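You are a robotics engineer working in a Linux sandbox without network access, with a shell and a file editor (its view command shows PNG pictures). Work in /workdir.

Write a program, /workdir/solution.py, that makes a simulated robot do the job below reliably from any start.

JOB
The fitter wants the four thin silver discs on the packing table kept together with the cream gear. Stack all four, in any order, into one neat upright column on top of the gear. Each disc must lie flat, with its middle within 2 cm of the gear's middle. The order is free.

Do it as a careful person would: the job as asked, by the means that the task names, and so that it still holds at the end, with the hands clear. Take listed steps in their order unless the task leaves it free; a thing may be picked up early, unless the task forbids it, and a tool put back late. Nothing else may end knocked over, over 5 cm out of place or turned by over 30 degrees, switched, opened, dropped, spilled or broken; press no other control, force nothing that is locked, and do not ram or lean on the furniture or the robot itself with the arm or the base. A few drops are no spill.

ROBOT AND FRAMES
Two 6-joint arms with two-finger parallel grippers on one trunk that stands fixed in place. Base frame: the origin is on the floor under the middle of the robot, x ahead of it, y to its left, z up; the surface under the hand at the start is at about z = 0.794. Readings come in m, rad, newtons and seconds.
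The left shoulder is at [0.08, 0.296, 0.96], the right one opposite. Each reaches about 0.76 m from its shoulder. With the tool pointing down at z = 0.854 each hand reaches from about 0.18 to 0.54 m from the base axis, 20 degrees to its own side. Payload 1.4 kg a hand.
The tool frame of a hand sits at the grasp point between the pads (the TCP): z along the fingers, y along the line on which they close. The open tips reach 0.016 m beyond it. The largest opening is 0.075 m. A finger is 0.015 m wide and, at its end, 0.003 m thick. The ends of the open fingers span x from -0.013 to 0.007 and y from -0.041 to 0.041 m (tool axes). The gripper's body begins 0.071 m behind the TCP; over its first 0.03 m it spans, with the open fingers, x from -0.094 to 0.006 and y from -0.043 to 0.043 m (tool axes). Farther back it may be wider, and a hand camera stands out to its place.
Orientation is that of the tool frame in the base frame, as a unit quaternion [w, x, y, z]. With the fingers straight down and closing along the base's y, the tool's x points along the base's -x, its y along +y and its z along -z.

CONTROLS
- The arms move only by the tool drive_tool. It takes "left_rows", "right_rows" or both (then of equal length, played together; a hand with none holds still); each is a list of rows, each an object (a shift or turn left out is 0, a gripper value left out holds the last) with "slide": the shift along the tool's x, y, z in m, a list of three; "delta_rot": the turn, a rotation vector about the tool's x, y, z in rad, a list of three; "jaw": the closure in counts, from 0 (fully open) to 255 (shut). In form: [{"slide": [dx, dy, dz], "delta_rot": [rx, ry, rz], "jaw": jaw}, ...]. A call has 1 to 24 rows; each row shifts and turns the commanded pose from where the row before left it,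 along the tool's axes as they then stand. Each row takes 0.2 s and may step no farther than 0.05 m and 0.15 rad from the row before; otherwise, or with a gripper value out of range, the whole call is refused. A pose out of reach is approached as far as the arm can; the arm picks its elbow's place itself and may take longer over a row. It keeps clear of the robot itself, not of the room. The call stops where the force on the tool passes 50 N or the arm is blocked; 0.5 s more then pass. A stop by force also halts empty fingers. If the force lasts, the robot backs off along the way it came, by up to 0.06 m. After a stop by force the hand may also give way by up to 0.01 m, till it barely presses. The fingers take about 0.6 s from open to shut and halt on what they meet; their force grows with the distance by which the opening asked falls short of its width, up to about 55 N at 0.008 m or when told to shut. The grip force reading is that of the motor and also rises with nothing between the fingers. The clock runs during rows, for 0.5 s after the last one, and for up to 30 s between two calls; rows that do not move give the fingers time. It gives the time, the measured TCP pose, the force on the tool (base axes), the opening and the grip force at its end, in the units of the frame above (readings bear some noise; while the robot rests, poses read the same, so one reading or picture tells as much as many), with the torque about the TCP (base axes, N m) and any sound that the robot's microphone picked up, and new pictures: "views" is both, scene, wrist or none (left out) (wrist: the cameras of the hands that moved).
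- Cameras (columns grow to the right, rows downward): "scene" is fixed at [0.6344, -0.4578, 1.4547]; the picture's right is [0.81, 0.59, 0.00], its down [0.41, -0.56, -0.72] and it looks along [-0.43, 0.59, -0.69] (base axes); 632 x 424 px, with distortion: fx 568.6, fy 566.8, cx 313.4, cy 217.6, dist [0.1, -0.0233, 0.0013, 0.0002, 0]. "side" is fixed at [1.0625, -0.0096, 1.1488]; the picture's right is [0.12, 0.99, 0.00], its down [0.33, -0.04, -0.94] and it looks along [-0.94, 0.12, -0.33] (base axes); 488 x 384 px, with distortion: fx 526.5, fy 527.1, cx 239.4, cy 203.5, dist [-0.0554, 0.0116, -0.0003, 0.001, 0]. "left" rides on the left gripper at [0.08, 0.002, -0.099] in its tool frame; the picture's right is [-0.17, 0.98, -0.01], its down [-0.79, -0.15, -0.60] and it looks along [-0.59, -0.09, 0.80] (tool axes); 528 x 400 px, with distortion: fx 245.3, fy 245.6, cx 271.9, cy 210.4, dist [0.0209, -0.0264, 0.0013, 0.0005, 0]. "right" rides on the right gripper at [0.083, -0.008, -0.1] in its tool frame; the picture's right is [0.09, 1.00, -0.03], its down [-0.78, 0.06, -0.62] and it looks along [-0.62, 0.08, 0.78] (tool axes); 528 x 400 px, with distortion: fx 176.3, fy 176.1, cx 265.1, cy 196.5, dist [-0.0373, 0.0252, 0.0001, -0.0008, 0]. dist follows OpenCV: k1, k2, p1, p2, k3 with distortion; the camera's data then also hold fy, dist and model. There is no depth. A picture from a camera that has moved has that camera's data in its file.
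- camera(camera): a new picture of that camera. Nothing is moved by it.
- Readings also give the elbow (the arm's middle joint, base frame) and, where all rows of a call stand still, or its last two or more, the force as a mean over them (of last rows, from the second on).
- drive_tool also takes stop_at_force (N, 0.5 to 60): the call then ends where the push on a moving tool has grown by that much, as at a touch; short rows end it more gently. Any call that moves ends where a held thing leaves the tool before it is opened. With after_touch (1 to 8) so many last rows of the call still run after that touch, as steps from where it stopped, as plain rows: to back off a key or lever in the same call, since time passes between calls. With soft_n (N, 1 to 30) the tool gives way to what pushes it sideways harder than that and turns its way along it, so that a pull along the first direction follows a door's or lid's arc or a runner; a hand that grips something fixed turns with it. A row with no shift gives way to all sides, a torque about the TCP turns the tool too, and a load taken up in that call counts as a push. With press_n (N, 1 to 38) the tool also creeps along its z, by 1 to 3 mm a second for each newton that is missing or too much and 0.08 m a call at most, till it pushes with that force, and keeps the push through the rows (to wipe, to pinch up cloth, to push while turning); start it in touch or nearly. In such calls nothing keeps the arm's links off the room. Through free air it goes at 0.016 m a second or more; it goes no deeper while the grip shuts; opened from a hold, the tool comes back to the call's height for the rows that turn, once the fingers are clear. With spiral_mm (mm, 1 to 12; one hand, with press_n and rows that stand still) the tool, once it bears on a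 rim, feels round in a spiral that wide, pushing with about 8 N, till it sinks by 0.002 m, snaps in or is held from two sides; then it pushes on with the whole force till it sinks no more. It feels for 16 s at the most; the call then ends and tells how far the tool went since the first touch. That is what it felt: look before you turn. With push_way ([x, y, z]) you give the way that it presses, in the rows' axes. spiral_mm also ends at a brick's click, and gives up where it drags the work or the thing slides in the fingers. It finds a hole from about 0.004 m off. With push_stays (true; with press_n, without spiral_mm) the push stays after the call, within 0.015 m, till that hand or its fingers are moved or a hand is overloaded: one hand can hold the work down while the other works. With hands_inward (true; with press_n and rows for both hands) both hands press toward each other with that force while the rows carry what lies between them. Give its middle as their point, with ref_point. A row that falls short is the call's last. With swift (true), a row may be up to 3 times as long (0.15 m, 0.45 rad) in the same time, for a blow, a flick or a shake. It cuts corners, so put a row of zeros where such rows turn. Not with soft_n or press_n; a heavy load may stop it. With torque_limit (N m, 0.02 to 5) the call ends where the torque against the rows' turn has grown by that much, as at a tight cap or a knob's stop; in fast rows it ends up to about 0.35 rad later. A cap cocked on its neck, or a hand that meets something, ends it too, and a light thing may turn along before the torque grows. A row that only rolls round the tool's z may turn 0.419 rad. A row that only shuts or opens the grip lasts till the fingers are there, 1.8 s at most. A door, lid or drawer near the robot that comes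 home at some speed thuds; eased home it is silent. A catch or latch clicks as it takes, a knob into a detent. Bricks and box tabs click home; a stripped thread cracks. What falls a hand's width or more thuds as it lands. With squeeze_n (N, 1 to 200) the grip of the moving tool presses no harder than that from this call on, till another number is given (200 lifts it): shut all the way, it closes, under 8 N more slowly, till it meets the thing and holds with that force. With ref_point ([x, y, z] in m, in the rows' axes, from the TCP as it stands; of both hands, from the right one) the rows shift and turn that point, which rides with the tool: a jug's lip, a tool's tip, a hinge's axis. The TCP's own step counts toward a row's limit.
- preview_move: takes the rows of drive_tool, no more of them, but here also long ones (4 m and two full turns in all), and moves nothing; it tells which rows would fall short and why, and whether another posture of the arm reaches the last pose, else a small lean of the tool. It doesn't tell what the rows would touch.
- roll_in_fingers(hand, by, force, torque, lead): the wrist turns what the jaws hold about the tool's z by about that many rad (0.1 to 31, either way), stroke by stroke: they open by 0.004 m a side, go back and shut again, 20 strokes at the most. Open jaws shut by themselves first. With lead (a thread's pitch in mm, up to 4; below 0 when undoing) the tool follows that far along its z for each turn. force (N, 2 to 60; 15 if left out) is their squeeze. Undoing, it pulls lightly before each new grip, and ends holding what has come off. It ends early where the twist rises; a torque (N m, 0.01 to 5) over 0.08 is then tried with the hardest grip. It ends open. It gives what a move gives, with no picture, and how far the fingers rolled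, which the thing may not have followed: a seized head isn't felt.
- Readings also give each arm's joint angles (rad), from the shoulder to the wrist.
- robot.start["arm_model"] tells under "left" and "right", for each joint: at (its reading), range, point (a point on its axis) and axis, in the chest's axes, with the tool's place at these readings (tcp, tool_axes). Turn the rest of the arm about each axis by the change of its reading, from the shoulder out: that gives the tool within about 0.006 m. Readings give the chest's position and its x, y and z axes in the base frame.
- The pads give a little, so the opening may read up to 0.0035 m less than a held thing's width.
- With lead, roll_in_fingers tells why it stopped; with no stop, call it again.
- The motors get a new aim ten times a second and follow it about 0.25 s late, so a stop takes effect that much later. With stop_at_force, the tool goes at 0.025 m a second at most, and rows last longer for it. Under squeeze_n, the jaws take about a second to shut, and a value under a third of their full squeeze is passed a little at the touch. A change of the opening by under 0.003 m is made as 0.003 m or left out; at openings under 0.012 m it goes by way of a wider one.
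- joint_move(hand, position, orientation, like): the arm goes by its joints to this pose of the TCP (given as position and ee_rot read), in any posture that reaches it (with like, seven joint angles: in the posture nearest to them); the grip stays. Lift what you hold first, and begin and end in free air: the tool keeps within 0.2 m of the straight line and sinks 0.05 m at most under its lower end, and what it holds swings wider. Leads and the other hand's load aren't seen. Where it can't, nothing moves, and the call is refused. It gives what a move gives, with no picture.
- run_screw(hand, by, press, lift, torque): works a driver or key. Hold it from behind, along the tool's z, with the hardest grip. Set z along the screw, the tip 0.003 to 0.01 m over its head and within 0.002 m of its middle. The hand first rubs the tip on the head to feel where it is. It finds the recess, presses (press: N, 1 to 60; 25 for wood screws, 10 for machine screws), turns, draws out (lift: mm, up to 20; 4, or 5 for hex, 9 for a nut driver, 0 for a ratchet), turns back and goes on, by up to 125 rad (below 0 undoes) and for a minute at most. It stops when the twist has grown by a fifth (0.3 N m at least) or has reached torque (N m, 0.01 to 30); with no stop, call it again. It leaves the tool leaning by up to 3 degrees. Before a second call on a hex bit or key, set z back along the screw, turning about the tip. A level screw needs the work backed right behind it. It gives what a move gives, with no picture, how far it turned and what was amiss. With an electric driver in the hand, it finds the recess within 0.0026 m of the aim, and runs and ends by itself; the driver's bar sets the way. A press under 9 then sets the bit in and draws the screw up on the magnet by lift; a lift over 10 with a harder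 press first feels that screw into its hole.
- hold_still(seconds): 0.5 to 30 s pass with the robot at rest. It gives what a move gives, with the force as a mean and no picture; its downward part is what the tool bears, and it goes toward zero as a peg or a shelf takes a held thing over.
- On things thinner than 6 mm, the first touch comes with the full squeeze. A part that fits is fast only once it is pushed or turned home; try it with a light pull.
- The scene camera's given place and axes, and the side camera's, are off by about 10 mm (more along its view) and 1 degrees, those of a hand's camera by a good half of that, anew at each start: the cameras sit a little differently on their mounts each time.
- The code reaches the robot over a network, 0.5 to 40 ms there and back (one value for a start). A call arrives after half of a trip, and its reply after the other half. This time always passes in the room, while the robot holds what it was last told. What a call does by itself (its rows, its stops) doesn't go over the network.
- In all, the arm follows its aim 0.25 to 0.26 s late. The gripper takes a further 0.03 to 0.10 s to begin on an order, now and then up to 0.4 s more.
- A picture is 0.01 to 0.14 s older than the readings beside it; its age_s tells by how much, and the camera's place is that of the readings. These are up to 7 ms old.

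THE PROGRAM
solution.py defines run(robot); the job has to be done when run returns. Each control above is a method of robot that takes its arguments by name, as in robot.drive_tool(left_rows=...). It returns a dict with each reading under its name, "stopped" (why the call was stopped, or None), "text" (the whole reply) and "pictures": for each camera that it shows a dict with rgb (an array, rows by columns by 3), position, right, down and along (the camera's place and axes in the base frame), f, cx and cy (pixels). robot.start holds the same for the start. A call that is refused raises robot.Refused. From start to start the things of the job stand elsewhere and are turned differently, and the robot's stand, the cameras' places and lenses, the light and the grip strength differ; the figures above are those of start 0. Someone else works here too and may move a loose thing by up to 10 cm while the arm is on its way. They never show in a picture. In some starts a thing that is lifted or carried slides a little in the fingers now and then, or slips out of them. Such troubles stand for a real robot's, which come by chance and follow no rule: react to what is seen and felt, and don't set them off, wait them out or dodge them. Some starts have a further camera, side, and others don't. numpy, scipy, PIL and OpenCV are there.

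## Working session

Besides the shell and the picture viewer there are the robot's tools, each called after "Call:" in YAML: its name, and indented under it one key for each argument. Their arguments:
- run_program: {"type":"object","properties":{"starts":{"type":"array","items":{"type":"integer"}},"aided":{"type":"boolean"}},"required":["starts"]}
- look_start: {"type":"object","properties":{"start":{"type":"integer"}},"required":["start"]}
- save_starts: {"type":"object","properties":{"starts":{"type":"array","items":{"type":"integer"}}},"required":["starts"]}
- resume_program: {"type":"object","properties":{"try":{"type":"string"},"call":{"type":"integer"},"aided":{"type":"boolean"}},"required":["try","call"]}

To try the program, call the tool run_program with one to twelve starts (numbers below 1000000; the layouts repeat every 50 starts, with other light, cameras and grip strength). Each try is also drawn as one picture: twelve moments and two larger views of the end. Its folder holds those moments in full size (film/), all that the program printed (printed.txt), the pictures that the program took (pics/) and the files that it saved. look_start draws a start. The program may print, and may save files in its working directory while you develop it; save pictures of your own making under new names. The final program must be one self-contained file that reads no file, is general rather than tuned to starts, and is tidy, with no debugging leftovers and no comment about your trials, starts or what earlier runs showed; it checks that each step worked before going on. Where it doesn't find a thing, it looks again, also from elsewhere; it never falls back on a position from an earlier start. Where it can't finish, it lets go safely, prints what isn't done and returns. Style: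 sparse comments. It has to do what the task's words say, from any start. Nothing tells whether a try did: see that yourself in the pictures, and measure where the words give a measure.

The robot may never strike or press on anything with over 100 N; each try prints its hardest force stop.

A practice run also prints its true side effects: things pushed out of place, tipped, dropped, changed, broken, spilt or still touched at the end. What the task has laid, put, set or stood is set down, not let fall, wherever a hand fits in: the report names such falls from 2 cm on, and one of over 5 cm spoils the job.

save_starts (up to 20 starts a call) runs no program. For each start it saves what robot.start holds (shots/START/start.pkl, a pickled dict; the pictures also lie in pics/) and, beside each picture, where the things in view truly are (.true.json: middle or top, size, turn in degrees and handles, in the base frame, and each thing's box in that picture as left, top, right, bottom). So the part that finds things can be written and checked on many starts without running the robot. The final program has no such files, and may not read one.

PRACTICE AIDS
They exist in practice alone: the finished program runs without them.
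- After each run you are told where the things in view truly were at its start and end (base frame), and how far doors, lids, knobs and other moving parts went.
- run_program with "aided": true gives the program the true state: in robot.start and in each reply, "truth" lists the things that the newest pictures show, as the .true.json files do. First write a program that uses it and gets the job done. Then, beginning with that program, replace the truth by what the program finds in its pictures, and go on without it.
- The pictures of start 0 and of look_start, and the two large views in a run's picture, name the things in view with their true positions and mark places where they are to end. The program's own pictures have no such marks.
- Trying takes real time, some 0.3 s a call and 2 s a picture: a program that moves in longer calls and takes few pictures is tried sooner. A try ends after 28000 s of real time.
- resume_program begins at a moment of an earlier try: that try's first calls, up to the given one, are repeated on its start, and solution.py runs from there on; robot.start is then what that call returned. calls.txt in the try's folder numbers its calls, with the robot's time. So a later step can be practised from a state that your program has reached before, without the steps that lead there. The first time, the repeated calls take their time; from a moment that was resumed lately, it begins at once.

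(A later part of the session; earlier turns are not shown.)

Call:
run_program:
  starts: [34,37,38,39,53,89,57,82,81,85,54,55]
  aided: true

```text
start 34: the program ran to its end; ended at 203 s after 180 calls; force stops 0; side effects: none; picture: runs/027_start34/film.png
truly, at the start (base frame, m): tension disc middle [0.475, 0.222, 0.783], turned -129.0 degrees; nylon change gear middle [0.316, 0.025, 0.792], turned 35.0 degrees; tension disc middle [0.405, -0.185, 0.783], turned 164.0 degrees; tension disc middle [0.465, 0.113, 0.783], turned 132.0 degrees; tension disc middle [0.421, -0.029, 0.783], turned 126.0 degrees; wax ring middle [0.589, 0.0, 0.788], turned -95.0 degrees
truly, at the end (base frame, m): tension disc middle [0.315, 0.024, 0.805], turned -166.0 degrees; nylon change gear middle [0.316, 0.025, 0.792], turned 35.0 degrees; tension disc middle [0.316, 0.026, 0.815], turned -162.0 degrees; tension disc middle [0.314, 0.026, 0.81], turned 108.0 degrees; tension disc middle [0.313, 0.029, 0.82], turned 118.0 degrees
Looking again: the disc is no longer where it was.
Done: 4 discs lie on the gear, at most 5 mm off its middle.

start 37: the program ran to its end; ended at 189 s after 171 calls; force stops 0; side effects: none; picture: runs/027_start37/film.png
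truly, at the start (base frame, m): tension disc middle [0.421, 0.243, 0.796], turned -12.0 degrees; nylon change gear middle [0.482, -0.051, 0.805], turned 62.0 degrees; tension disc middle [0.426, -0.234, 0.796], turned 134.0 degrees; tension disc middle [0.58, 0.193, 0.796], turned 151.0 degrees; tension disc middle [0.522, -0.166, 0.796], turned -111.0 degrees
truly, at the end (base frame, m): tension disc middle [0.485, -0.052, 0.828], turned -39.0 degrees; nylon change gear middle [0.482, -0.051, 0.805], turned 62.0 degrees; tension disc middle [0.482, -0.049, 0.818], turned 155.0 degrees; tension disc middle [0.483, -0.053, 0.833], turned 121.0 degrees; tension disc middle [0.481, -0.049, 0.823], turned -95.0 degrees
Done: 4 discs lie on the gear, at most 3 mm off its middle.

start 38: the program ran to its end; ended at 194 s after 178 calls; force stops 0; side effects: none; picture: runs/027_start38/film.png
truly, at the start (base frame, m): tension disc middle [0.414, 0.145, 0.793], turned -10.0 degrees; nylon change gear middle [0.387, -0.03, 0.801], turned 22.0 degrees; tension disc middle [0.411, -0.169, 0.793], turned -61.0 degrees; tension disc middle [0.636, 0.198, 0.793], turned 68.0 degrees; tension disc middle [0.59, -0.178, 0.793], turned 132.0 degrees; wax ring middle [0.626, -0.056, 0.799], turned -97.0 degrees
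truly, at the end (base frame, m): tension disc middle [0.388, -0.03, 0.82], turned -31.0 degrees; nylon change gear middle [0.387, -0.03, 0.801], turned 22.0 degrees; tension disc middle [0.384, -0.03, 0.815], turned -44.0 degrees; tension disc middle [0.388, -0.032, 0.83], turned 34.0 degrees; tension disc middle [0.387, -0.029, 0.825], turned 160.0 degrees
Done: 4 discs lie on the gear, at most 4 mm off its middle.

start 39: the program ran to its end; ended at 174 s after 164 calls; force stops 0; side effects: none; picture: runs/027_start39/film.png
truly, at the start (base frame, m): tension disc middle [0.306, 0.006, 0.801], turned 4.0 degrees; nylon change gear middle [0.286, -0.124, 0.81], turned -179.0 degrees; tension disc middle [0.267, -0.207, 0.801], turned 151.0 degrees; tension disc middle [0.396, 0.024, 0.801], turned 93.0 degrees; tension disc middle [0.426, -0.318, 0.801], turned -88.0 degrees; wax ring middle [0.474, -0.069, 0.807], turned -92.0 degrees
truly, at the end (base frame, m): tension disc middle [0.285, -0.127, 0.833], turned -9.0 degrees; nylon change gear middle [0.286, -0.123, 0.81], turned -179.0 degrees; tension disc middle [0.286, -0.125, 0.823], turned 115.0 degrees; tension disc middle [0.282, -0.128, 0.838], turned 88.0 degrees; tension disc middle [0.284, -0.125, 0.828], turned -48.0 degrees; wax ring middle [0.474, -0.069, 0.807], turned -92.0 degrees
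Done: 4 discs lie on the gear, at most 4 mm off its middle.

start 53: the program ran to its end; ended at 203 s after 185 calls; force stops 0; side effects: none; picture: runs/027_start53/film.png
truly, at the start (base frame, m): tension disc middle [0.22, -0.639, 0.79], turned 152.0 degrees; nylon change gear middle [0.228, -0.847, 0.799], turned -29.0 degrees; tension disc middle [0.058, -0.795, 0.79], turned 97.0 degrees; tension disc middle [0.406, -0.784, 0.79], turned -91.0 degrees; tension disc middle [0.085, -0.901, 0.79], turned -169.0 degrees; wax ring middle [0.215, -0.928, 0.807], turned 180.0 degrees
truly, at the end (base frame, m): tension disc middle [0.228, -0.846, 0.812], turned 137.0 degrees; nylon change gear middle [0.228, -0.847, 0.799], turned -29.0 degrees; tension disc middle [0.228, -0.846, 0.817], turned 108.0 degrees; tension disc middle [0.227, -0.849, 0.822], turned -107.0 degrees; tension disc middle [0.228, -0.846, 0.827], turned -155.0 degrees
Looking again: the disc is no longer where it was.
Done: 4 discs lie on the gear, at most 2 mm off its middle.

start 89: the program ran to its end; ended at 180 s after 165 calls; force stops 0; side effects: none; picture: runs/027_start89/film.png
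truly, at the start (base frame, m): tension disc middle [0.306, 0.006, 0.801], turned 4.0 degrees; nylon change gear middle [0.286, -0.124, 0.81], turned -179.0 degrees; tension disc middle [0.267, -0.207, 0.801], turned 151.0 degrees; tension disc middle [0.396, 0.024, 0.801], turned 93.0 degrees; tension disc middle [0.426, -0.318, 0.801], turned -88.0 degrees; wax ring middle [0.474, -0.069, 0.807], turned -92.0 degrees
truly, at the end (base frame, m): tension disc middle [0.285, -0.123, 0.833], turned -10.0 degrees; nylon change gear middle [0.286, -0.124, 0.81], turned -179.0 degrees; tension disc middle [0.287, -0.122, 0.823], turned 98.0 degrees; tension disc middle [0.282, -0.126, 0.838], turned 86.0 degrees; tension disc middle [0.285, -0.123, 0.828], turned -49.0 degrees; wax ring middle [0.474, -0.069, 0.807], turned -92.0 degrees
Done: 4 discs lie on the gear, at most 3 mm off its middle.

start 57: the program ran to its end; ended at 197 s after 181 calls; force stops 0; side effects: none; picture: runs/027_start57/film.png
truly, at the start (base frame, m): tension disc middle [0.532, 0.192, 0.794], turned 164.0 degrees; nylon change gear middle [0.488, -0.084, 0.803], turned 177.0 degrees; tension disc middle [0.335, -0.133, 0.794], turned -65.0 degrees; tension disc middle [0.527, 0.114, 0.794], turned 157.0 degrees; tension disc middle [0.484, -0.273, 0.794], turned -145.0 degrees; wax ring middle [0.644, -0.029, 0.8], turned -86.0 degrees
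truly, at the end (base frame, m): tension disc middle [0.489, -0.087, 0.831], turned 135.0 degrees; nylon change gear middle [0.488, -0.084, 0.803], turned 177.0 degrees; tension disc middle [0.486, -0.084, 0.817], turned -58.0 degrees; tension disc middle [0.491, -0.088, 0.826], turned 138.0 degrees; tension disc middle [0.486, -0.084, 0.821], turned -121.0 degrees
Looking again: the disc is no longer where it was.
Done: 4 discs lie on the gear, at most 7 mm off its middle.

start 82: the program ran to its end; ended at 199 s after 184 calls; force stops 0; side effects: none; picture: runs/027_start82/film.png
truly, at the start (base frame, m): tension disc middle [0.35, -0.549, 0.785], turned 121.0 degrees; nylon change gear middle [0.308, -0.681, 0.794], turned -176.0 degrees; tension disc middle [0.195, -0.678, 0.785], turned -84.0 degrees; tension disc middle [0.538, -0.653, 0.785], turned 56.0 degrees; tension disc middle [0.246, -0.736, 0.785], turned 120.0 degrees; wax ring middle [0.473, -0.72, 0.791], turned -140.0 degrees
truly, at the end (base frame, m): tension disc middle [0.307, -0.679, 0.807], turned 108.0 degrees; nylon change gear middle [0.308, -0.681, 0.794], turned -176.0 degrees; tension disc middle [0.306, -0.678, 0.812], turned -71.0 degrees; tension disc middle [0.304, -0.677, 0.822], turned 36.0 degrees; tension disc middle [0.307, -0.679, 0.817], turned 156.0 degrees
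Looking again: the disc is no longer where it was.
Done: 4 discs lie on the gear, at most 4 mm off its middle.

start 81: the program ran to its end; ended at 315 s after 273 calls; force stops 0; side effects: none; picture: runs/027_start81/film.png
truly, at the start (base frame, m): tension disc middle [0.647, -0.118, 0.784], turned -74.0 degrees; nylon change gear middle [0.475, -0.315, 0.793], turned -104.0 degrees; tension disc middle [0.433, -0.481, 0.784], turned -180.0 degrees; tension disc middle [0.643, -0.278, 0.784], turned 1.0 degrees; tension disc middle [0.65, -0.548, 0.784], turned 18.0 degrees
truly, at the end (base frame, m): tension disc middle [0.476, -0.314, 0.816], turned -86.0 degrees; nylon change gear middle [0.475, -0.315, 0.793], turned -104.0 degrees; tension disc middle [0.471, -0.315, 0.806], turned -155.0 degrees; tension disc middle [0.475, -0.316, 0.811], turned -1.0 degrees; tension disc middle [0.477, -0.314, 0.821], turned 28.0 degrees
Looking again: the disc is no longer where it was.
Looking again: the fingers missed the disc.
Done: 4 discs lie on the gear, at most 5 mm off its middle.

start 85: the program ran to its end; ended at 197 s after 175 calls; force stops 0; side effects: none; picture: runs/027_start85/film.png
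truly, at the start (base frame, m): tension disc middle [0.435, 0.149, 0.792], turned -10.0 degrees; nylon change gear middle [0.58, 0.02, 0.8], turned 2.0 degrees; tension disc middle [0.346, -0.043, 0.792], turned -85.0 degrees; tension disc middle [0.605, 0.284, 0.792], turned -22.0 degrees; tension disc middle [0.605, -0.169, 0.792], turned -42.0 degrees; wax ring middle [0.646, 0.049, 0.797], turned -94.0 degrees
truly, at the end (base frame, m): tension disc middle [0.584, 0.019, 0.814], turned -7.0 degrees; nylon change gear middle [0.58, 0.02, 0.8], turned 2.0 degrees; tension disc middle [0.581, 0.021, 0.819], turned -32.0 degrees; tension disc middle [0.581, 0.02, 0.829], turned -49.0 degrees; tension disc middle [0.583, 0.021, 0.824], turned -26.0 degrees
Done: 4 discs lie on the gear, at most 4 mm off its middle.

start 54: the program ran to its end; ended at 209 s after 185 calls; force stops 0; side effects: none; picture: runs/027_start54/film.png
truly, at the start (base frame, m): tension disc middle [0.483, 0.241, 0.791], turned -63.0 degrees; nylon change gear middle [0.494, 0.028, 0.799], turned 21.0 degrees; tension disc middle [0.391, -0.194, 0.791], turned 162.0 degrees; tension disc middle [0.561, 0.163, 0.791], turned -41.0 degrees; tension disc middle [0.661, -0.129, 0.791], turned 98.0 degrees; wax ring middle [0.648, 0.067, 0.796], turned -90.0 degrees
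truly, at the end (base frame, m): tension disc middle [0.491, 0.029, 0.813], turned -77.0 degrees; nylon change gear middle [0.494, 0.028, 0.799], turned 21.0 degrees; tension disc middle [0.493, 0.028, 0.823], turned -172.0 degrees; tension disc middle [0.493, 0.029, 0.818], turned -60.0 degrees; tension disc middle [0.492, 0.027, 0.828], turned 119.0 degrees
Looking again: the disc is no longer where it was.
Done: 4 discs lie on the gear, at most 2 mm off its middle.

start 55: the program ran to its end; ended at 218 s after 194 calls; force stops 0; side effects: none; picture: runs/027_start55/film.png
truly, at the start (base frame, m): tension disc middle [0.351, -0.644, 0.787], turned 122.0 degrees; nylon change gear middle [0.254, -0.711, 0.795], turned -151.0 degrees; tension disc middle [0.139, -0.566, 0.787], turned -25.0 degrees; tension disc middle [0.299, -0.835, 0.787], turned 175.0 degrees; tension disc middle [0.031, -0.896, 0.787], turned 67.0 degrees; wax ring middle [0.243, -0.87, 0.792], turned -176.0 degrees
truly, at the end (base frame, m): tension disc middle [0.254, -0.71, 0.819], turned 108.0 degrees; nylon change gear middle [0.254, -0.711, 0.795], turned -151.0 degrees; tension disc middle [0.253, -0.71, 0.814], turned -15.0 degrees; tension disc middle [0.252, -0.71, 0.809], turned 166.0 degrees; tension disc middle [0.252, -0.707, 0.824], turned 94.0 degrees
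Looking again: the disc is no longer where it was.
Done: 4 discs lie on the gear, at most 2 mm off its middle.
```

```bash
cd /workdir/dev && cat build.sh && wc -l final.py && sed -n 1,420p final.py
```

```text
#!/bin/bash
cd /workdir/dev
cat p0_head.py p1_vision.py p2_fit.py p3_arm.py p4_job.py > final.py
if [ "$1" = final ]; then cp final.py ../solution.py; else cat final.py harness.py $1 > ../solution.py; fi
python -c "import ast;ast.parse(open('/workdir/solution.py').read())"; wc -l final.py
1146 final.py
"""Stack the four thin silver discs into one column on the cream gear."""
from contextlib import suppress
from dataclasses import dataclass

import cv2
import numpy as np
from scipy import ndimage
from scipy.spatial.transform import Rotation

DISCS = 4
DISC_R, DISC_H = 0.0195, 0.005
GEAR_R, WHEEL_H, GEAR_H = 0.0295, 0.014, 0.022
COLUMN_H = GEAR_H + DISCS * DISC_H
TABLE_GUESS = 0.794
BEAM = np.array([0.16, 0.45, 0.86])  # outer corner of the beam that carries the arms

TIP = np.array([0.006, 0.0, 0.016])  # midway between the fingers' leading corners, tool frame
OPEN, STRADDLE, AJAR = 0.075, 0.056, 0.025
SQUEEZE = 25
HOVER = 0.002  # keeps the opening fingertips off the disc below
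NEAT, ALLOWED = 0.01, 0.02  # offsets of a disc from the middle of the gear
GOOD_FIT, LIKELY = 0.5, 0.42
CLIPPED = 251
CREAM = 0.05  # least yellowness against the table
CARRY_H, LOOK_H = 0.07, 0.14
LEANS = np.radians(np.arange(12, 45, 4))
RELAY_COST, DRAG_COST = 3.0, 4.5
ROUGH, FAIR, FINE = 0.06, 0.03, 0.01  # doubt in a place: fixed camera, hand camera, fitted outline
VEERS = np.radians(np.arange(-80, 81, 10))

# An arm's belief: a sighted thing's place and slant, the joints' offsets, the errors of two sizes.
XY, TABLE, SLANT, JOINTS, DISC_SIZE, GEAR_SIZE = [0, 1], 2, [3, 4], slice(5, 11), 11, 12

UP = np.array([0.0, 0.0, 1.0])
ANGLES = np.linspace(0, 2 * np.pi, 72, endpoint=False)
CIRCLE = np.c_[np.cos(ANGLES), np.sin(ANGLES), 0 * ANGLES]
RIM = DISC_R * CIRCLE + DISC_H * UP
HOLE = 0.0034 * CIRCLE[::3] + 0.002 * UP


class Setback(Exception):
    """A step did not work; the job goes on after a fresh look."""


def norm(v):
    return np.linalg.norm(v, axis=-1)


def unit(v):
    return v / (norm(v)[..., None] + 1e-12)


def rot(v):
    return Rotation.from_rotvec(v).as_matrix()


def rotvec(R):
    return Rotation.from_matrix(R).as_rotvec()


def attitude(heading, lean, spin=0.0):
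    """Tool axes with the fingers leaning from straight down toward the heading."""
    angles = np.stack(np.broadcast_arrays(heading, np.pi - lean, spin), -1)
    return Rotation.from_euler("ZYZ", angles).as_matrix()


def level(heading):
    return np.array([np.cos(heading), np.sin(heading), 0.0])


def bearing(v):
    return np.arctan2(v[..., 1], v[..., 0])


# ---------------------------------------------------------------- pictures

@dataclass(eq=False)
class Thing:
    kind: str
    xy: np.ndarray
    radius: float
    height: float
    score: float = 1.0
    doubt: float = 0.0


class View:
    def __init__(self, picture):
        self.rgb = picture["rgb"].astype(np.float32)
        self.focal = np.array([picture["f"], picture.get("fy", picture["f"])])
        self.centre = np.array([picture["cx"], picture["cy"]])
        self.dist = np.array(picture.get("dist", np.zeros(5)), float)
        self.position = np.array(picture["position"], float)
        axes = np.c_[picture["right"], picture["down"], picture["along"]]
        self.axes = Rotation.from_matrix(axes).as_matrix()
        self.free = np.zeros(self.rgb.shape[:2], np.float32)
        self.free[2:-2, 2:-2] = 1

    def project(self, points):
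        c = (np.asarray(points) - self.position) @ self.axes
        z = np.maximum(c[..., 2], 1e-3)
        x, y = c[..., 0] / z, c[..., 1] / z
        k1, k2, p1, p2, k3 = self.dist
        r = np.minimum(x * x + y * y, 2.5)
        k = 1 + r * (k1 + r * (k2 + r * k3)) + np.clip(2 * (p1 * y + p2 * x), -0.02, 0.02)
        return np.stack([x * k + p2 * r, y * k + p1 * r], -1) * self.focal + self.centre


def sample(image, uv, mode=cv2.INTER_LINEAR):
    grid = np.clip(uv, -9, 9999).astype(np.float32).reshape(-1, uv.shape[-2], 2)
    values = cv2.remap(image, grid, None, mode, borderMode=cv2.BORDER_REPLICATE)
    return values.reshape(uv.shape[:-1] + image.shape[2:])


def blur(image, sigma):
    return cv2.GaussianBlur(image.astype(np.float32), (0, 0), sigma)


def table_colour(pixels):
    """The log colour of the brighter pixels; overexposed ones tell nothing of the hue."""
    shade = np.log(pixels + 6)
    light = shade.mean(1, keepdims=True)
    bright = light[:, 0] >= np.percentile(light, 90) - 0.3
    whole = bright & (pixels.max(1) < CLIPPED)
    return np.median(light[bright]) + np.median((shade - light)[whole if whole.sum() > 20 else bright], axis=0)


def tint(rgb, table):
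    """Log brightness, redness and yellowness against the table's colour."""
    shade = np.log(rgb + 6) - table
    r, g, b = np.moveaxis(np.where(rgb < CLIPPED, shade, shade.max(-1, keepdims=True)), -1, 0)
    return np.stack([(r + g + b) / 3, r - g, (r + g) / 2 - b], -1)


def peaks(score, least):
    return zip(*np.nonzero((score >= cv2.dilate(score, np.ones((21, 21)))) & (score > least)))


class TopView:
    """A picture laid onto the table plane, and the things that it shows."""
    CELL = 0.0015

    def __init__(self, view, middle, half, table_z):
        self.view, self.table_z = view, table_z
        xs, ys = (np.arange(m - h, m + h, self.CELL) for m, h in zip(middle, half))
        self.xy = np.stack(np.meshgrid(xs, ys, indexing="ij"), -1).astype(np.float32)
        points = np.dstack([self.xy, np.full(self.xy.shape[:2], table_z)])
        uv = view.project(points)
        steep = unit(view.position - points)[..., 2] > 0.25
        self.seen = (sample(view.free, uv) > 0.99) & steep
        rgb = sample(blur(view.rgb, 0.6), uv)
        self.tint = tint(rgb, table_colour(rgb[self.seen]) if self.seen.any() else 0)
        self.slope = np.gradient(blur(self.tint, 0.8), axis=(0, 1))
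        smooth = blur(self.tint, 1.5)
        self.table = self.larger(self.seen & (smooth[..., 0] > -0.45) & (norm(smooth[..., 1:]) < 0.075), 0.012)

    def larger(self, mask, area):
        labels, _ = ndimage.label(mask)
        return mask & (np.bincount(labels.ravel())[labels] * self.CELL ** 2 > area)

    def open_places(self, margin):
        """Places at least that far from the table's edge and from bulky things."""
        clear = np.pad(~self.larger(~self.table, 0.012)[::6, ::6], 1)
        room = ndimage.distance_transform_edt(clear)[1:-1, 1:-1] * 6 * self.CELL
        return self.xy[::6, ::6][room > margin]

    def ring(self, inner, outer):
        n = int(outer / self.CELL) + 1
        i, j = np.mgrid[-n:n + 1, -n:n + 1] * self.CELL
        band = (np.hypot(i, j) >= inner) & (np.hypot(i, j) <= outer)
        return band / band.sum(), np.arctan2(j, i)

    def mean(self, image, inner, outer):
        return cv2.filter2D(image.astype(np.float32), -1, self.ring(inner, outer)[0])

    def roundness(self, radius):
        gi, gj = self.slope
        power = (gi * gi + gj * gj).sum(-1) + 0.008 ** 2
        band, angle = self.ring(radius - 0.003, radius + 0.003)
        even = (gi * gi - gj * gj).sum(-1) / power * self.seen
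        odd = 2 * (gi * gj).sum(-1) / power * self.seen
        return (cv2.filter2D(even, -1, band * np.cos(2 * angle))
                + cv2.filter2D(odd, -1, band * np.sin(2 * angle)))

    def place(self, cell, height):
        eye = self.view.position
        return self.xy[cell] + (eye[:2] - self.xy[cell]) * height / (eye[2] - self.table_z)

    def hits(self, cell, thing):
        """Whether the ray through this cell passes through the thing."""
        return any(norm(self.place(cell, h) - thing.xy) < 0.031 for h in np.linspace(0.005, thing.height, 4))

    def share(self, mask, xy, radius):
        uv = (xy + radius * np.vstack([CIRCLE, CIRCLE / 2])[:, :2] - self.xy[0, 0]) / self.CELL
        return ndimage.map_coordinates(mask.astype(np.uint8), uv.T, order=0).mean()

    def things(self, known=()):
        light, red, yellow = np.moveaxis(blur(self.tint, 1.0), -1, 0)
        lit = self.seen & (light > -1.3)
        cream = lit & (yellow > CREAM) & (yellow < 0.6) & (np.abs(red - 0.02) < 0.13)
        blue = lit & (yellow < -0.08) & (red + yellow < -0.22)
        calm = self.table & (blur(norm(self.slope[0]) + norm(self.slope[1]), 2) < 0.06)
        bulky = self.larger(~self.table & ~cream & ~blue, 0.005)

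        def table_round(inner, outer):
            return self.mean(calm, inner, outer) / np.maximum(self.mean(self.seen, inner, outer), 0.4)

        def best(kind, score, least, radius, height, seen_at, hiding=()):
            found = []
            for cell in sorted(peaks(score, least), key=lambda c: -score[c]):
                if not any(self.hits(cell, t) for t in (*hiding, *found)):
                    found.append(Thing(kind, self.place(cell, seen_at), radius, height, float(score[cell])))
            return found

        score = self.mean(cream, 0.015, GEAR_R) - self.mean(cream, 0.045, 0.06)
        gears = best("gear", score * (table_round(0.045, 0.06) > 0.35), 0.35, GEAR_R, COLUMN_H, 0.009)
        score = blur(blue, 10) * (blur(blue, 6) > 0.5) * (table_round(0.035, 0.05) > 0.2)
        rings = best("ring", score, 0.1, 0.023, 0.043, 0.012)
        alone = np.clip((table_round(0.03, 0.044) - 0.2) / 0.45, 0, 1)
        plain = self.mean(0.5 * cream + blue + 1.25 * bulky, 0, DISC_R) < 0.25
        score = self.roundness(DISC_R) * alone * plain
        return gears + rings + best("disc", score, 0.3, DISC_R, DISC_H, DISC_H / 2, (*known, *gears, *rings))


# ---------------------------------------------------------------- fine measurement

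def jacobian(f, x):
    return np.stack([(f(x + d) - f(x - d)) / 2e-4 for d in 1e-4 * np.eye(len(x))], -1)


def kalman(x, P, H, misfit, sigma):
    gain = np.linalg.solve(H @ P @ H.T + np.eye(len(H)) * sigma ** 2, H @ P).T
    return x + gain @ misfit, P - gain @ H @ P


def outward(outline):
    along = np.roll(outline, -1, 0) - np.roll(outline, 1, 0)
    normal = unit(np.c_[along[:, 1], -along[:, 0]])
    return normal * np.sign(((outline - outline.mean(0)) * normal).sum())


def edge_strength(view, outline, reach):
    """Sharp edges along the outline's normals; soft shadows and reflections are left out."""
    offsets = np.arange(-reach, reach + 0.01, 0.25)
    uv = outline[:, None] + offsets[:, None] * outward(outline)[:, None]
    profile = ndimage.gaussian_filter(sample(view.rgb, uv, cv2.INTER_CUBIC), (0.6, 2, 0), mode=["wrap", "nearest", "nearest"])
    slope = np.gradient(profile, 0.25, axis=1)
    strength = norm(slope) - norm(ndimage.gaussian_filter1d(slope, 7, axis=1))
    return offsets, np.maximum(strength, 0) * sample(view.free, uv)


def fit_rim(view, project, x0, P0):
    """Fit a disc's rim, given a prior; returns the state, its covariance and the share of rim found."""
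    rim, hole = project(x0, RIM), project(x0, HOLE)
    J, J_hole = (jacobian(lambda x: project(x, shape), x0) for shape in (RIM, HOLE))
    slope = np.stack(np.gradient(blur(view.rgb, 0.8) - blur(view.rgb, 2.5), axis=(1, 0)), -1).mean(2)
    slope *= view.free[..., None]

    def alignment(outline, J, shifts):
        local = sample(slope, outline + np.tensordot(shifts, J, (1, 2)))
        across, power = (local * outward(outline)).sum(-1) ** 2, (local ** 2).sum(-1)
        return ((2 * across - power) / (power + 2.0)).mean(1)

    def refine(x):
        for window in (2.0, 1.5, 1.0, 0.8, 0.6, 0.6):
            outline, base = project(x, RIM), x
            H = np.einsum("ni,nij->nj", outward(outline), J)
            offsets, strength = edge_strength(view, outline, 7)
            pull = strength ** 2 * np.exp(-0.5 * (offsets / window) ** 2) + 1e-9
            miss, peak = pull @ offsets / pull.sum(1), np.sqrt(pull.max(1))
            for _ in range(2):
                weight = peak ** 2 / (peak ** 2 + 9) / (1 + ((miss - H @ (x - base)) / window) ** 2)
                x, P = kalman(x0, P0, H, miss + H @ (base - x0), 1.3 / np.sqrt(weight))
        quality = weight.sum() / max(sample(view.free, outline).sum(), 0.6 * len(outline))
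        return x, P, quality - 0.004 * (x - x0) @ np.linalg.solve(P0, x - x0)

    values, vectors = np.linalg.eigh(P0)
    root = vectors * np.sqrt(np.maximum(values, 0))
    root = root @ np.linalg.svd(np.einsum("ni,nij->nj", outward(rim), J) @ root)[2][:5].T
    draws = 1.3 * np.random.default_rng(0).standard_normal((15000, 5))
    shifts = draws @ root.T
    merit = alignment(rim, J, shifts) + 0.4 * alignment(hole, J_hole, shifts) - 0.003 * norm(draws) ** 2
    fits = []
    for _ in range(8):
        best = shifts[merit.argmax()]
        fits.append(refine(x0 + best))
        merit[norm(np.tensordot(shifts - best, J[::18], (1, 2))).max(1) < 1.5] = -np.inf
    return max(fits, key=lambda fit: fit[2] + 0.2 * alignment(hole, J_hole, [fit[0] - x0])[0])


def fit_gear(view, project, x0, P0):
    """Fit the gear's wheel to the outer bounds of its cream silhouette."""
    wheel = np.vstack([GEAR_R * CIRCLE, GEAR_R * CIRCLE + WHEEL_H * UP])
    around = project(x0, np.vstack([r * CIRCLE for r in (0.04, 0.045, 0.05, 0.06, 0.08, 0.11)]))
    bare = sample(view.free, around) > 0.99
    if bare.sum() < 20:
        return x0, P0, 0.0
    outline = project(x0, wheel)
    spans = [np.arange(max(lo - 45, 0), min(hi + 45, size), 0.4)
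             for lo, hi, size in zip(outline.min(0), outline.max(0), view.rgb.shape[1::-1])]
    uv = np.stack(np.meshgrid(*spans), -1)
    smooth = blur(view.rgb, 0.7)
    light, red, yellow = np.moveaxis(tint(sample(smooth, uv), table_colour(sample(smooth, around)[bare])), -1, 0)
    usable = (sample(view.free, uv) > 0.5) & (np.abs(red - 0.02) < 0.15) & (light > -1.6)
    if (usable & (yellow > CREAM)).sum() < 500:
        return x0, P0, 0.0
    typical = np.percentile(yellow[usable & (yellow > CREAM)], 55)
    labels, _ = ndimage.label(ndimage.binary_opening(usable & (yellow > 0.5 * typical), iterations=2))
    sizes = np.bincount(labels.ravel(), minlength=2)
    points = uv[(labels > 0) & (sizes[labels] > 0.2 * sizes[1:].max())]
    if len(points) < 500:
        return x0, P0, 0.0
    ways = CIRCLE[:, :2]
    bounds = (points @ ways.T).max(0)
    column = np.vstack([(DISC_R + 0.005) * CIRCLE + h * UP for h in (GEAR_H, COLUMN_H)])
    x = x0
    for window in (12, 6, 3, 2, 1.5, 1.5):
        free = view.free.copy()
        blank(free, project(x, column), 0)
        outline = project(x, wheel)
        outer = (outline @ ways.T).argmax(0)
        visible = sample(cv2.erode(free, np.ones((7, 7))), outline[outer])
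        H = np.einsum("ni,nij->nj", ways, jacobian(lambda y: project(y, wheel[outer]), x))
        miss = bounds - (outline[outer] * ways).sum(1)
        weight = visible / (1 + (miss / window) ** 2) ** 2 + 1e-9
        x, P = kalman(x0, P0, H, miss + H @ (x - x0), 2.0 / np.sqrt(weight))
    return x, P, weight.sum() / max(visible.sum(), 30)


def blank(mask, uv, margin):
    hull = cv2.convexHull(np.clip(np.round(uv), -3000, 3000).astype(np.int32))
    cv2.fillConvexPoly(mask, hull, 0)
    cv2.polylines(mask, [hull], True, 0, 1 + margin)


def lens_place(view, tip, axes, width):
    """The hand camera's place from the tip in tool axes, found from the two dark fingertips."""
    side, sight = axes[:, 1], tip - view.position
    ahead = unit(np.cross(side, sight))
    step = 2e-4
    a, b = np.arange(-0.022, 0.022, step), np.arange(-0.025, 0.02, step)
    lhs, rhs = np.zeros((3, 3)), np.zeros(3)
    for corner in (tip - side * (width / 2 + 0.002), tip + side * (width / 2 + 0.002)):
        grid = corner + a[None, :, None] * side + b[:, None, None] * ahead
        patch = sample(view.rgb.mean(2), view.project(grid), cv2.INTER_CUBIC)
        dark, bright = np.percentile(patch, [1, 70])
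        labels, _ = ndimage.label(patch < (dark + bright) / 2)
        if bright < 2.2 * dark + 25 or not labels[0].any():
            return None
        rows, cols = np.nonzero(labels == np.bincount(labels[0])[1:].argmax() + 1)
        end = cols[rows > rows.max() - 0.002 / step]
        if rows.max() > len(b) - 5 or np.ptp(end) * step > 0.006:
            return None
        ray = unit(grid[rows.max(), round(end.mean())] - view.position)
        lhs += np.eye(3) - np.outer(ray, ray)
        rhs += corner - ray * (ray @ corner)
    return (np.linalg.solve(lhs, rhs) - tip) @ axes


# ---------------------------------------------------------------- arms

class Chain:
    """Kinematics of one arm's tip, for many postures at once."""

    def __init__(self, start, side):
        model = start["arm_model"][side]
        origin, chest = np.array(start["chest position"]), np.array(start["chest axes"])
        self.joints = [i for i, (low, high) in enumerate(model["range"]) if high > low]
        self.at, limits, points, axes = (np.array(model[k])[self.joints] for k in ("at", "range", "point", "axis"))
        self.points, self.axes = origin + points @ chest, unit(axes @ chest)
        self.tool = Rotation.from_matrix((np.array(model["tool_axes"]) @ chest).T).as_matrix()
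        self.tip = origin + np.array(model["tcp"]) @ chest + self.tool @ TIP
        self.foot = self.points[0, :2]
        self.low, self.high = limits[:, 0] + 0.2, limits[:, 1] - 0.2
        self.low[2] = 0.45  # keeps the elbow bent

    def forward(self, q):
        R, shift, points, axes = np.tile(np.eye(3), (len(q), 1, 1)), 0.0, [], []
        for point, axis, angle in zip(self.points, self.axes, (q - self.at).T):
            points.append(R @ point + shift)
            axes.append(R @ axis)
            R = R @ rot(angle[:, None] * axis)
            shift = points[-1] - R @ point
        tip = R @ self.tip + shift
        J = np.stack([np.c_[np.cross(a, tip - p), a] for p, a in zip(points, axes)], -1)
        return tip, R @ self.tool, J

    def solve(self, tips, axes, offsets):
        """The elbow's bend at each pose (0 if out of reach), and the axes as they would read there."""
        axes = np.reshape(axes, (-1, 3, 3))
        tips = np.broadcast_to(tips, (len(axes), 3))
        q = np.tile([self.at[0], 0.7, 1.5, 0.6, np.pi / 2, 0.0], (len(axes), 1))
        q[:, 0] += (bearing(tips[:, :2] - self.foot) - bearing(self.points[3, :2] - self.foot)) * self.axes[0, 2]
        for _ in range(20):
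            tip, R, J = self.forward(q)
            read = rot(-J[:, 3:] @ offsets) @ axes
            error = np.c_[tips - tip, rotvec(read @ R.transpose(0, 2, 1))]
            Jt = J.transpose(0, 2, 1)
            step = np.linalg.solve(Jt @ J + 1e-4 * np.eye(6), Jt @ error[..., None])[..., 0]
            q = np.clip(q + np.clip(step, -0.4, 0.4), self.low, self.high)
        return q[:, 2] * (norm(error) < 0.001), read


def hand_parts(width):
    """Points that outline each finger and the gripper's body, from the tip in tool axes."""
    z = np.linspace(0.016, -0.06, 9)
    thick = np.interp(-z, [-0.016, 0.012, 0.055], [0.003, 0.007, 0.024])
    back = np.interp(-z, [-0.016, 0.06], [-0.008, -0.085])
    finger = np.array([[(x, width / 2 + y, zi) for x in np.linspace(0.007, b, 5) for y in (0, t)]
                       for zi, t, b in zip(z, thick, back)])
    slices = [np.vstack(finger[i:i + 2]) * [1, sign, 1] for i in range(len(z) - 1) for sign in (1, -1)]
    body = np.array([(x, y, zi) for x in np.linspace(0.007, -0.094, 5)
                     for y in np.linspace(-0.045, 0.045, 5) for zi in (-0.062, -0.1)])
    return [part - TIP for part in slices + [body]]


class Arm:
    """One arm. `tip` is as read; `axes` is corrected by the joint offsets learnt from its camera."""

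    def __init__(self, robot, side):
```

```bash
cd /workdir/dev && sed -n 420,800p final.py
```

```text
    def __init__(self, robot, side):
        self.robot, self.side = robot, side
        self.chain = Chain(robot.start, side)
        self.belief = np.r_[0, 0, TABLE_GUESS, np.zeros(10)]
        joints = np.radians([1, 2.5, 2.5, 3.5, 2.5, 2.5])
        self.spread = np.diag(np.r_[[0.02] * 3, 0.001, 0.001, joints, 0.015, 0.015] ** 2)
        self.q = None
        self.read(robot.start)
        self.aim_tip, self.aim_axes = self.tip, self.read_axes
        self.sag = np.zeros(3)
        self.parked = False
        view = View(robot.start["pictures"][side])
        self.lens = self.given_lens = (view.position - self.tip) @ self.read_axes
        self.lens_readings = []
        self.locate_lens(view)

    @property
    def axes(self):
        return rot(self.J[3:] @ self.belief[JOINTS]) @ self.read_axes

    @property
    def target(self):
        return self.belief[:3].copy()

    @property
    def table(self):
        return self.belief[TABLE]

    def read(self, reply):
        w, x, y, z = reply[f"{self.side}_ee_rot"]
        self.read_axes = Rotation.from_quat([x, y, z, w]).as_matrix()
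        tip = np.array(reply[f"{self.side}_position"]) + self.read_axes @ TIP
        q = np.array(reply[f"{self.side}_joint angles"])[self.chain.joints]
        J = self.chain.forward(q[None])[2][0]
        if self.q is not None:
            F, drift = np.eye(len(self.belief)), np.zeros(len(self.belief))
            F[:3, JOINTS] = self.J[:3] - J[:3]
            drift[:3] = 0.004 ** 2 * norm(tip - self.tip)
            drift[JOINTS] = np.radians([0, 0.3, 0.3, 0.6, 0.3, 0.3]) ** 2 * norm(q - self.q)
            self.belief, self.spread = F @ self.belief, F @ self.spread @ F.T + np.diag(drift)
        self.tip, self.q, self.J = tip, q, J
        self.width, self.force = reply[f"{self.side}_width"], reply[f"{self.side}_ft_force"]

    def distance(self, thing):
        return norm(thing.xy - self.chain.foot)

    def bend(self, tips, axes):
        return self.chain.solve(tips, axes, self.belief[JOINTS])[0]

    def as_read(self, tip, axes):
        return self.chain.solve(tip, axes, self.belief[JOINTS])[1][0]

    def outline(self, width):
        """Points on the hand and its camera, from the tip in tool axes."""
        camera = self.lens + 0.022 * unit(self.lens)
        housing = [camera + [0, y, 0] + 0.015 * CIRCLE[::9, [0, 2, 1]] for y in (-0.012, 0.012)]
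        stalk = camera - np.outer([0.03, 0.06, 0.09], [1, 0, 0])
        return np.vstack([*hand_parts(width), *housing, stalk])

    # -------- moving

    def send(self, rows, **options):
        try:
            reply = self.robot.drive_tool(**{f"{self.side}_rows": rows}, **options)
        except self.robot.Refused as refusal:
            raise Setback(f"a move was refused: {refusal}") from refusal
        self.read(reply)
        if reply["stopped"]:
            self.give_up_aim(reply["stopped"])
        return reply

    def give_up_aim(self, why):
        self.aim_tip, self.aim_axes, self.sag = self.tip, self.read_axes, np.zeros(3)
        raise Setback(why)

    def rows(self, tips, axes):
        rows, tip, R = [], self.aim_tip, self.aim_axes
        for next_tip, next_R in zip(tips, axes):
            slide = (next_tip - next_R @ TIP - tip + R @ TIP) @ R
            rows.append({"slide": slide.tolist(), "delta_rot": rotvec(R.T @ next_R).tolist()})
            tip, R = next_tip, next_R
        return rows

    def follow(self, tips, axes):
        """Command the tip through these poses, one row each."""
        self.parked = False
        for first in range(0, len(tips), 24):
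            part = slice(first, first + 24)
            reply = self.send(self.rows(tips[part], axes[part]))
            self.aim_tip, self.aim_axes = tips[part][-1], axes[part][-1]
            miss = np.r_[self.aim_tip - self.sag - self.tip, 0.2 * rotvec(self.aim_axes.T @ self.read_axes)]
            if norm(miss) > 0.03 and any("out of reach" in key for key in reply):
                self.give_up_aim("a pose was out of reach")

    def may_descend(self, tip, axes):
        """Whether the robot itself leaves room to come down to this pose."""
        read = self.as_read(tip, axes)
        rows = self.rows([tip + 0.04 * UP, tip - 0.025 * UP], [read, read])
        reply = self.robot.preview_move(**{f"{self.side}_rows": rows})
        return not any("fall short" in key for key in reply)

    def path(self, end, end_axes, stride):
        """Poses on a straight line to the end, bent outward where it would pass close to the foot."""
        s = np.linspace(0, 1, 400)
        tips = self.aim_tip + np.outer(s, end - self.aim_tip)
        away = tips[:, :2] - self.chain.foot
        reach = np.maximum(norm(away), min(0.35, *norm(away[[0, -1]])))
        tips[:, :2] = self.chain.foot + unit(away) * reach[:, None]
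        swung = rot(np.outer(bearing(away) - bearing(away[0]), UP))
        axes = swung @ rot(np.outer(s, rotvec(swung[-1].T @ end_axes @ self.aim_axes.T))) @ self.aim_axes
        turns = norm(rotvec(axes[1:] @ axes[:-1].transpose(0, 2, 1)))
        rows = np.cumsum(np.maximum(norm(np.diff(tips, axis=0)) / stride, turns / 0.11))
        picks = 1 + np.searchsorted(rows, np.linspace(0, rows[-1], 2 + int(rows[-1]))[1:])
        return tips[[*picks, -1]], axes[[*picks, -1]]

    def move(self, tip, axes, stride=0.03, within=0.01):
        read = self.as_read(tip, axes)
        for _ in range(3):
            self.follow(*self.path(tip + self.sag, read, stride))
            self.sag = self.sag + 0.6 * (tip - self.tip)
            if norm(tip - self.tip) < within:
                return
        if norm(tip - self.tip) > 0.02:
            self.sag = np.zeros(3)
            raise Setback("the hand did not get where it was sent")

    def nudge(self, shift, axes=None, stride=0.012):
        turn = np.zeros(3) if axes is None else np.clip(0.5 * rotvec(axes @ self.axes.T), -0.03, 0.03)
        s = np.linspace(0, 1, 2 + int(norm(shift) / stride))[1:]
        self.follow(self.aim_tip + np.outer(s, shift), rot(np.outer(s, turn)) @ self.aim_axes)

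    def rise(self, height):
        """Up to that height over the table: straight at first, then back along the fingers."""
        for stage, way in ((min(height, CARRY_H), UP), (height, self.axes[:, 2] / self.axes[2, 2])):
            for _ in range(6):
                gap = self.table + stage - self.tip[2]
                if gap < 0.004:
                    break
                self.nudge((gap + 0.006) * way)

    def lower(self, goal, axes, to_touch):
        """Come straight down to goal(), or on until something is touched; tells whether it was.

        The joints' friction hides a light touch from the force reading, so it is also told by
        the tip no longer following its command.
        """
        stalled, lowest = -0.008, self.tip[2]
        for tries in range(70):
            miss = goal() - self.tip
            if not to_touch and norm(miss) < max(0.002, 0.00012 * tries):
                return False
            if miss[2] > 0.03:
                break
            if to_touch:
                step = np.clip(-0.45 * (miss[2] + 0.002), 0.003, 0.015)
            else:
                step = np.clip(-0.5 * miss[2], -0.003, 0.015)
            if stalled < 0.005 and miss[2] < 0.002:
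                self.nudge(np.r_[np.clip(0.5 * miss[:2], -0.01, 0.01), -step], axes)
            else:
                self.nudge(-step * UP)
            stalled += step
            if step < 0 or lowest - self.tip[2] > 0.0005 + 0.1 * max(stalled, 0):
                stalled, lowest = min(stalled, 0), self.tip[2]
            if stalled > 0.015 or self.force[2] > 13:
                return True
        raise Setback("the hand did not come to rest where it should have")

    def grip(self, width):
        jaw = round(255 * (1 - width / OPEN))
        self.send([{"jaw": jaw}, {}, {}], squeeze_n=SQUEEZE)
        for _ in range(3):
            before = self.width
            if abs(before - width) < 0.002:
                return
            self.send([{}])
            if abs(self.width - before) < 0.0005:
                return

    def holds_disc(self):
        return abs(self.width - 2 * DISC_R + 0.001) < 0.004

    # -------- seeing

    def locate_lens(self, view):
        """Keep the reading of the camera's place that agrees best with all the others."""
        if self.width > OPEN - 0.003 and len(self.lens_readings) < 7:
            lens = lens_place(view, self.tip, self.read_axes, self.width)
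            if lens is not None and norm(lens - self.given_lens) < 0.025:
                self.lens_readings.append(lens)
                votes = np.vstack([self.given_lens, self.lens_readings])
                self.lens = min(self.lens_readings, key=lambda place: norm(votes - place).sum())

    def picture(self):
        """A view from the hand camera, placed by the present belief, with the fingers masked."""
        view = View(self.send([{}], views="wrist")["pictures"][self.side])
        self.locate_lens(view)
        view.position = self.tip + self.axes @ self.lens
        view.axes = self.axes @ self.read_axes.T @ view.axes
        view.tool = self.axes
        for part in hand_parts(self.width):
            blank(view.free, view.project(self.tip + part @ self.axes.T), 3)
        return view

    def projector(self, view, size):
        """Maps a belief and a shape round the sighted thing to pixels."""
        def project(x, shape):
            shape = (shape * [1 + x[size], 1 + x[size], 1]) @ rot([*x[SLANT], 0]).T + 0.013 * norm(x[SLANT]) * UP
            local = (x[:3] + shape - self.tip) @ rot(self.J[3:] @ x[JOINTS])
            return view.project(self.tip + local @ self.read_axes @ view.tool.T)
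        return project

    def expect(self, states, values, doubt):
        self.spread[states], self.spread[:, states] = 0, 0
        self.belief[states], self.spread[states, states] = values, doubt ** 2

    def loosen(self, states, doubt):
        states = np.arange(len(self.belief))[states]
        self.spread[states, states] += doubt ** 2

    def observe(self, H, misfit, sigma):
        self.belief, self.spread = kalman(self.belief, self.spread, H, misfit, sigma)

    def felt_table(self):
        self.observe(np.eye(len(self.belief))[[TABLE]], [self.tip[2] - self.table], 0.001)

    def turn_to(self, thing, doubt):
        self.expect(XY, thing.xy, doubt)
        self.expect(SLANT, 0, 0.001)

    def acquire(self, view, thing, slants):
        """Start to follow a thing that this view shows, lying at one of these slants."""
        self.turn_to(thing, 0.05)
        H = jacobian(lambda x: self.projector(view, DISC_SIZE)(x, np.zeros(3)), self.belief)
        self.observe(H, np.zeros(2), 0.006 * view.focal[0] / norm(self.target - view.position))
        fits = []
        for slant in slants:
            self.expect(SLANT, slant, 0.001 + 0.5 * norm(slant))
            x, P, quality = self.fit(view, thing.kind)
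            fits.append((x, P, quality - 0.15 * norm(slant)))
        return self.accept(*max(fits, key=lambda fit: fit[2]))

    def fit(self, view, kind):
        if kind == "disc":
            return fit_rim(view, self.projector(view, DISC_SIZE), self.belief, self.spread)
        self.expect(GEAR_SIZE, 0.02, 0.04)
        self.loosen(XY, 0.003)
        return fit_gear(view, self.projector(view, GEAR_SIZE), self.belief, self.spread)

    def accept(self, x, P, quality):
        if quality > GOOD_FIT:
            self.belief, self.spread = x, P
        return quality > GOOD_FIT

    def sight(self, kind):
        """Measure the followed thing in a new picture, which is returned."""
        view = self.picture()
        if not self.accept(*self.fit(view, kind)):
            raise Setback(f"the {kind} is no longer where it was")
        return view

    def disc_near(self, view, place, doubt, slant_doubt):
        """Measure a disc off the table; returns its underside's middle, its slant and the fit."""
        x0, doubts = self.belief.copy(), np.full(len(self.belief), 1e-5)
        x0[:3], doubts[:3] = place, doubt
        x0[SLANT], doubts[SLANT] = 0, slant_doubt
        x, _, quality = fit_rim(view, self.projector(view, DISC_SIZE), x0, np.diag(doubts ** 2))
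        return x[:3], norm(x[SLANT]), quality


# ---------------------------------------------------------------- the job

@dataclass
class Plan:
    cost: float
    arm: Arm
    disc: Thing
    lean: int = None  # index into LEANS; without one the disc is dragged first


@dataclass
class Hold:
    arm: Arm
    lean: int
    offset: np.ndarray  # the disc's underside from the tip, in tool axes
    origin: np.ndarray
    flat: bool = True


def crowding(gap):
    return np.where(gap > 0, (np.maximum(0.018 - gap, 0) / 0.006) ** 2, np.inf)


class Job:
    def __init__(self, robot):
        self.robot = robot
        self.arms = [Arm(robot, side) for side in ("left", "right")]
        self.things, self.dismissed = [], []
        self.open_places = np.empty((0, 2))
        self.hold = None
        self.column = []  # the measured offset of each stacked disc, from the bottom up
        self.reseats = 0

    @property
    def gear(self):
        return max((t for t in self.things if t.kind == "gear"), key=lambda t: t.score - 8 * t.doubt, default=None)

    @property
    def column_top(self):
        return GEAR_H + len(self.column) * DISC_H

    @property
    def loose(self):
        """The likeliest discs that still lie on the table."""
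        missing = DISCS - len(self.column)
        discs = [t for t in self.things if t.kind == "disc" and norm(t.xy - self.gear.xy) < 0.55
                 and min(arm.distance(t) for arm in self.arms) < 0.78 + t.doubt and (missing or t.score > LIKELY)]
        return sorted(discs, key=lambda t: -t.score)[:max(missing, 1)]

    def has_work(self):
        return self.gear is not None and bool(self.hold or self.loose or self.gear.doubt > FINE)

    # -------- looking

    def note(self, top, doubt):
        """Bring the map up to date with a picture; returns what the picture shows."""
        known = [self.gear] if self.gear and self.column and doubt < ROUGH else []
        found = [thing for thing in top.things(known)
                 if sum(t.doubt == doubt and norm(t.xy - thing.xy) < 0.01 for t in self.dismissed) < 2]
        old, self.things = self.things, []
        for thing in found:
            thing.doubt = doubt
            same = [t for t in old if t.kind == thing.kind and norm(t.xy - thing.xy) < min(t.doubt + doubt, 0.06)]
            match = min(same, key=lambda t: norm(t.xy - thing.xy), default=thing)
            self.things.append(match if match.doubt < doubt else thing)
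            old = [t for t in old if t is not match]
        self.things += [t for t in old if top.share(top.seen, t.xy, t.radius + 0.01) < 0.95
                        or top.share(top.table, t.xy, t.radius) < 0.5]
        self.open_places = np.vstack([self.open_places, top.open_places(DISC_R + doubt)])
        return found

    def overview(self, picture):
        self.note(TopView(View(picture), (0.38, 0), (0.56, 1.12), TABLE_GUESS), ROUGH)

    def search(self):
        """Look round for what is left to do; tells whether something was found."""
        for arm in self.arms:
            self.park(arm)
        for camera in ("scene", "side"):
            if camera in self.robot.start["pictures"]:
                self.overview(self.robot.camera(camera=camera)["pictures"][camera])
                if self.has_work() or (self.gear and len(self.column) == DISCS):
                    return self.has_work()
        for arm in self.arms:
            for angle in np.radians([-40, 0, 40, 80]) * np.sign(arm.chain.foot[1]):
                xy = arm.chain.foot + 0.48 * level(angle)[:2]
                if self.gear is None or norm(xy - self.gear.xy) < 0.45:
                    self.note(TopView(self.look_at(arm, xy, 0.2), xy, (0.35, 0.35), arm.table), FAIR)
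                    if self.has_work():
                        return True
        return False

    def park(self, arm):
        if not arm.parked:
            arm.rise(LOOK_H)
            arm.move(np.r_[0.28, 1.15 * arm.chain.foot[1], arm.table + 0.2], attitude(0, 0.2), within=0.04)
            arm.parked = True

    def look_at(self, arm, xy, height=LOOK_H, veer=0.0):
        """Take the hand camera to where it has this place in view."""
        for other in self.arms:
            if other is not arm:
                self.park(other)
        axes = attitude(bearing(xy - arm.chain.foot) + veer, np.radians(np.arange(6, 52, 2)))
        tips = np.r_[xy, arm.table] + height * axes[:, :, 2] / axes[:, 2:, 2]
        bend = arm.bend(tips, axes)
        if not bend.any():
            raise Setback("a place is too far off to look at")
        best = np.minimum(bend, 0.9).argmax()
        arm.rise(LOOK_H)
        arm.move(tips[best], axes[best], within=0.025)
```

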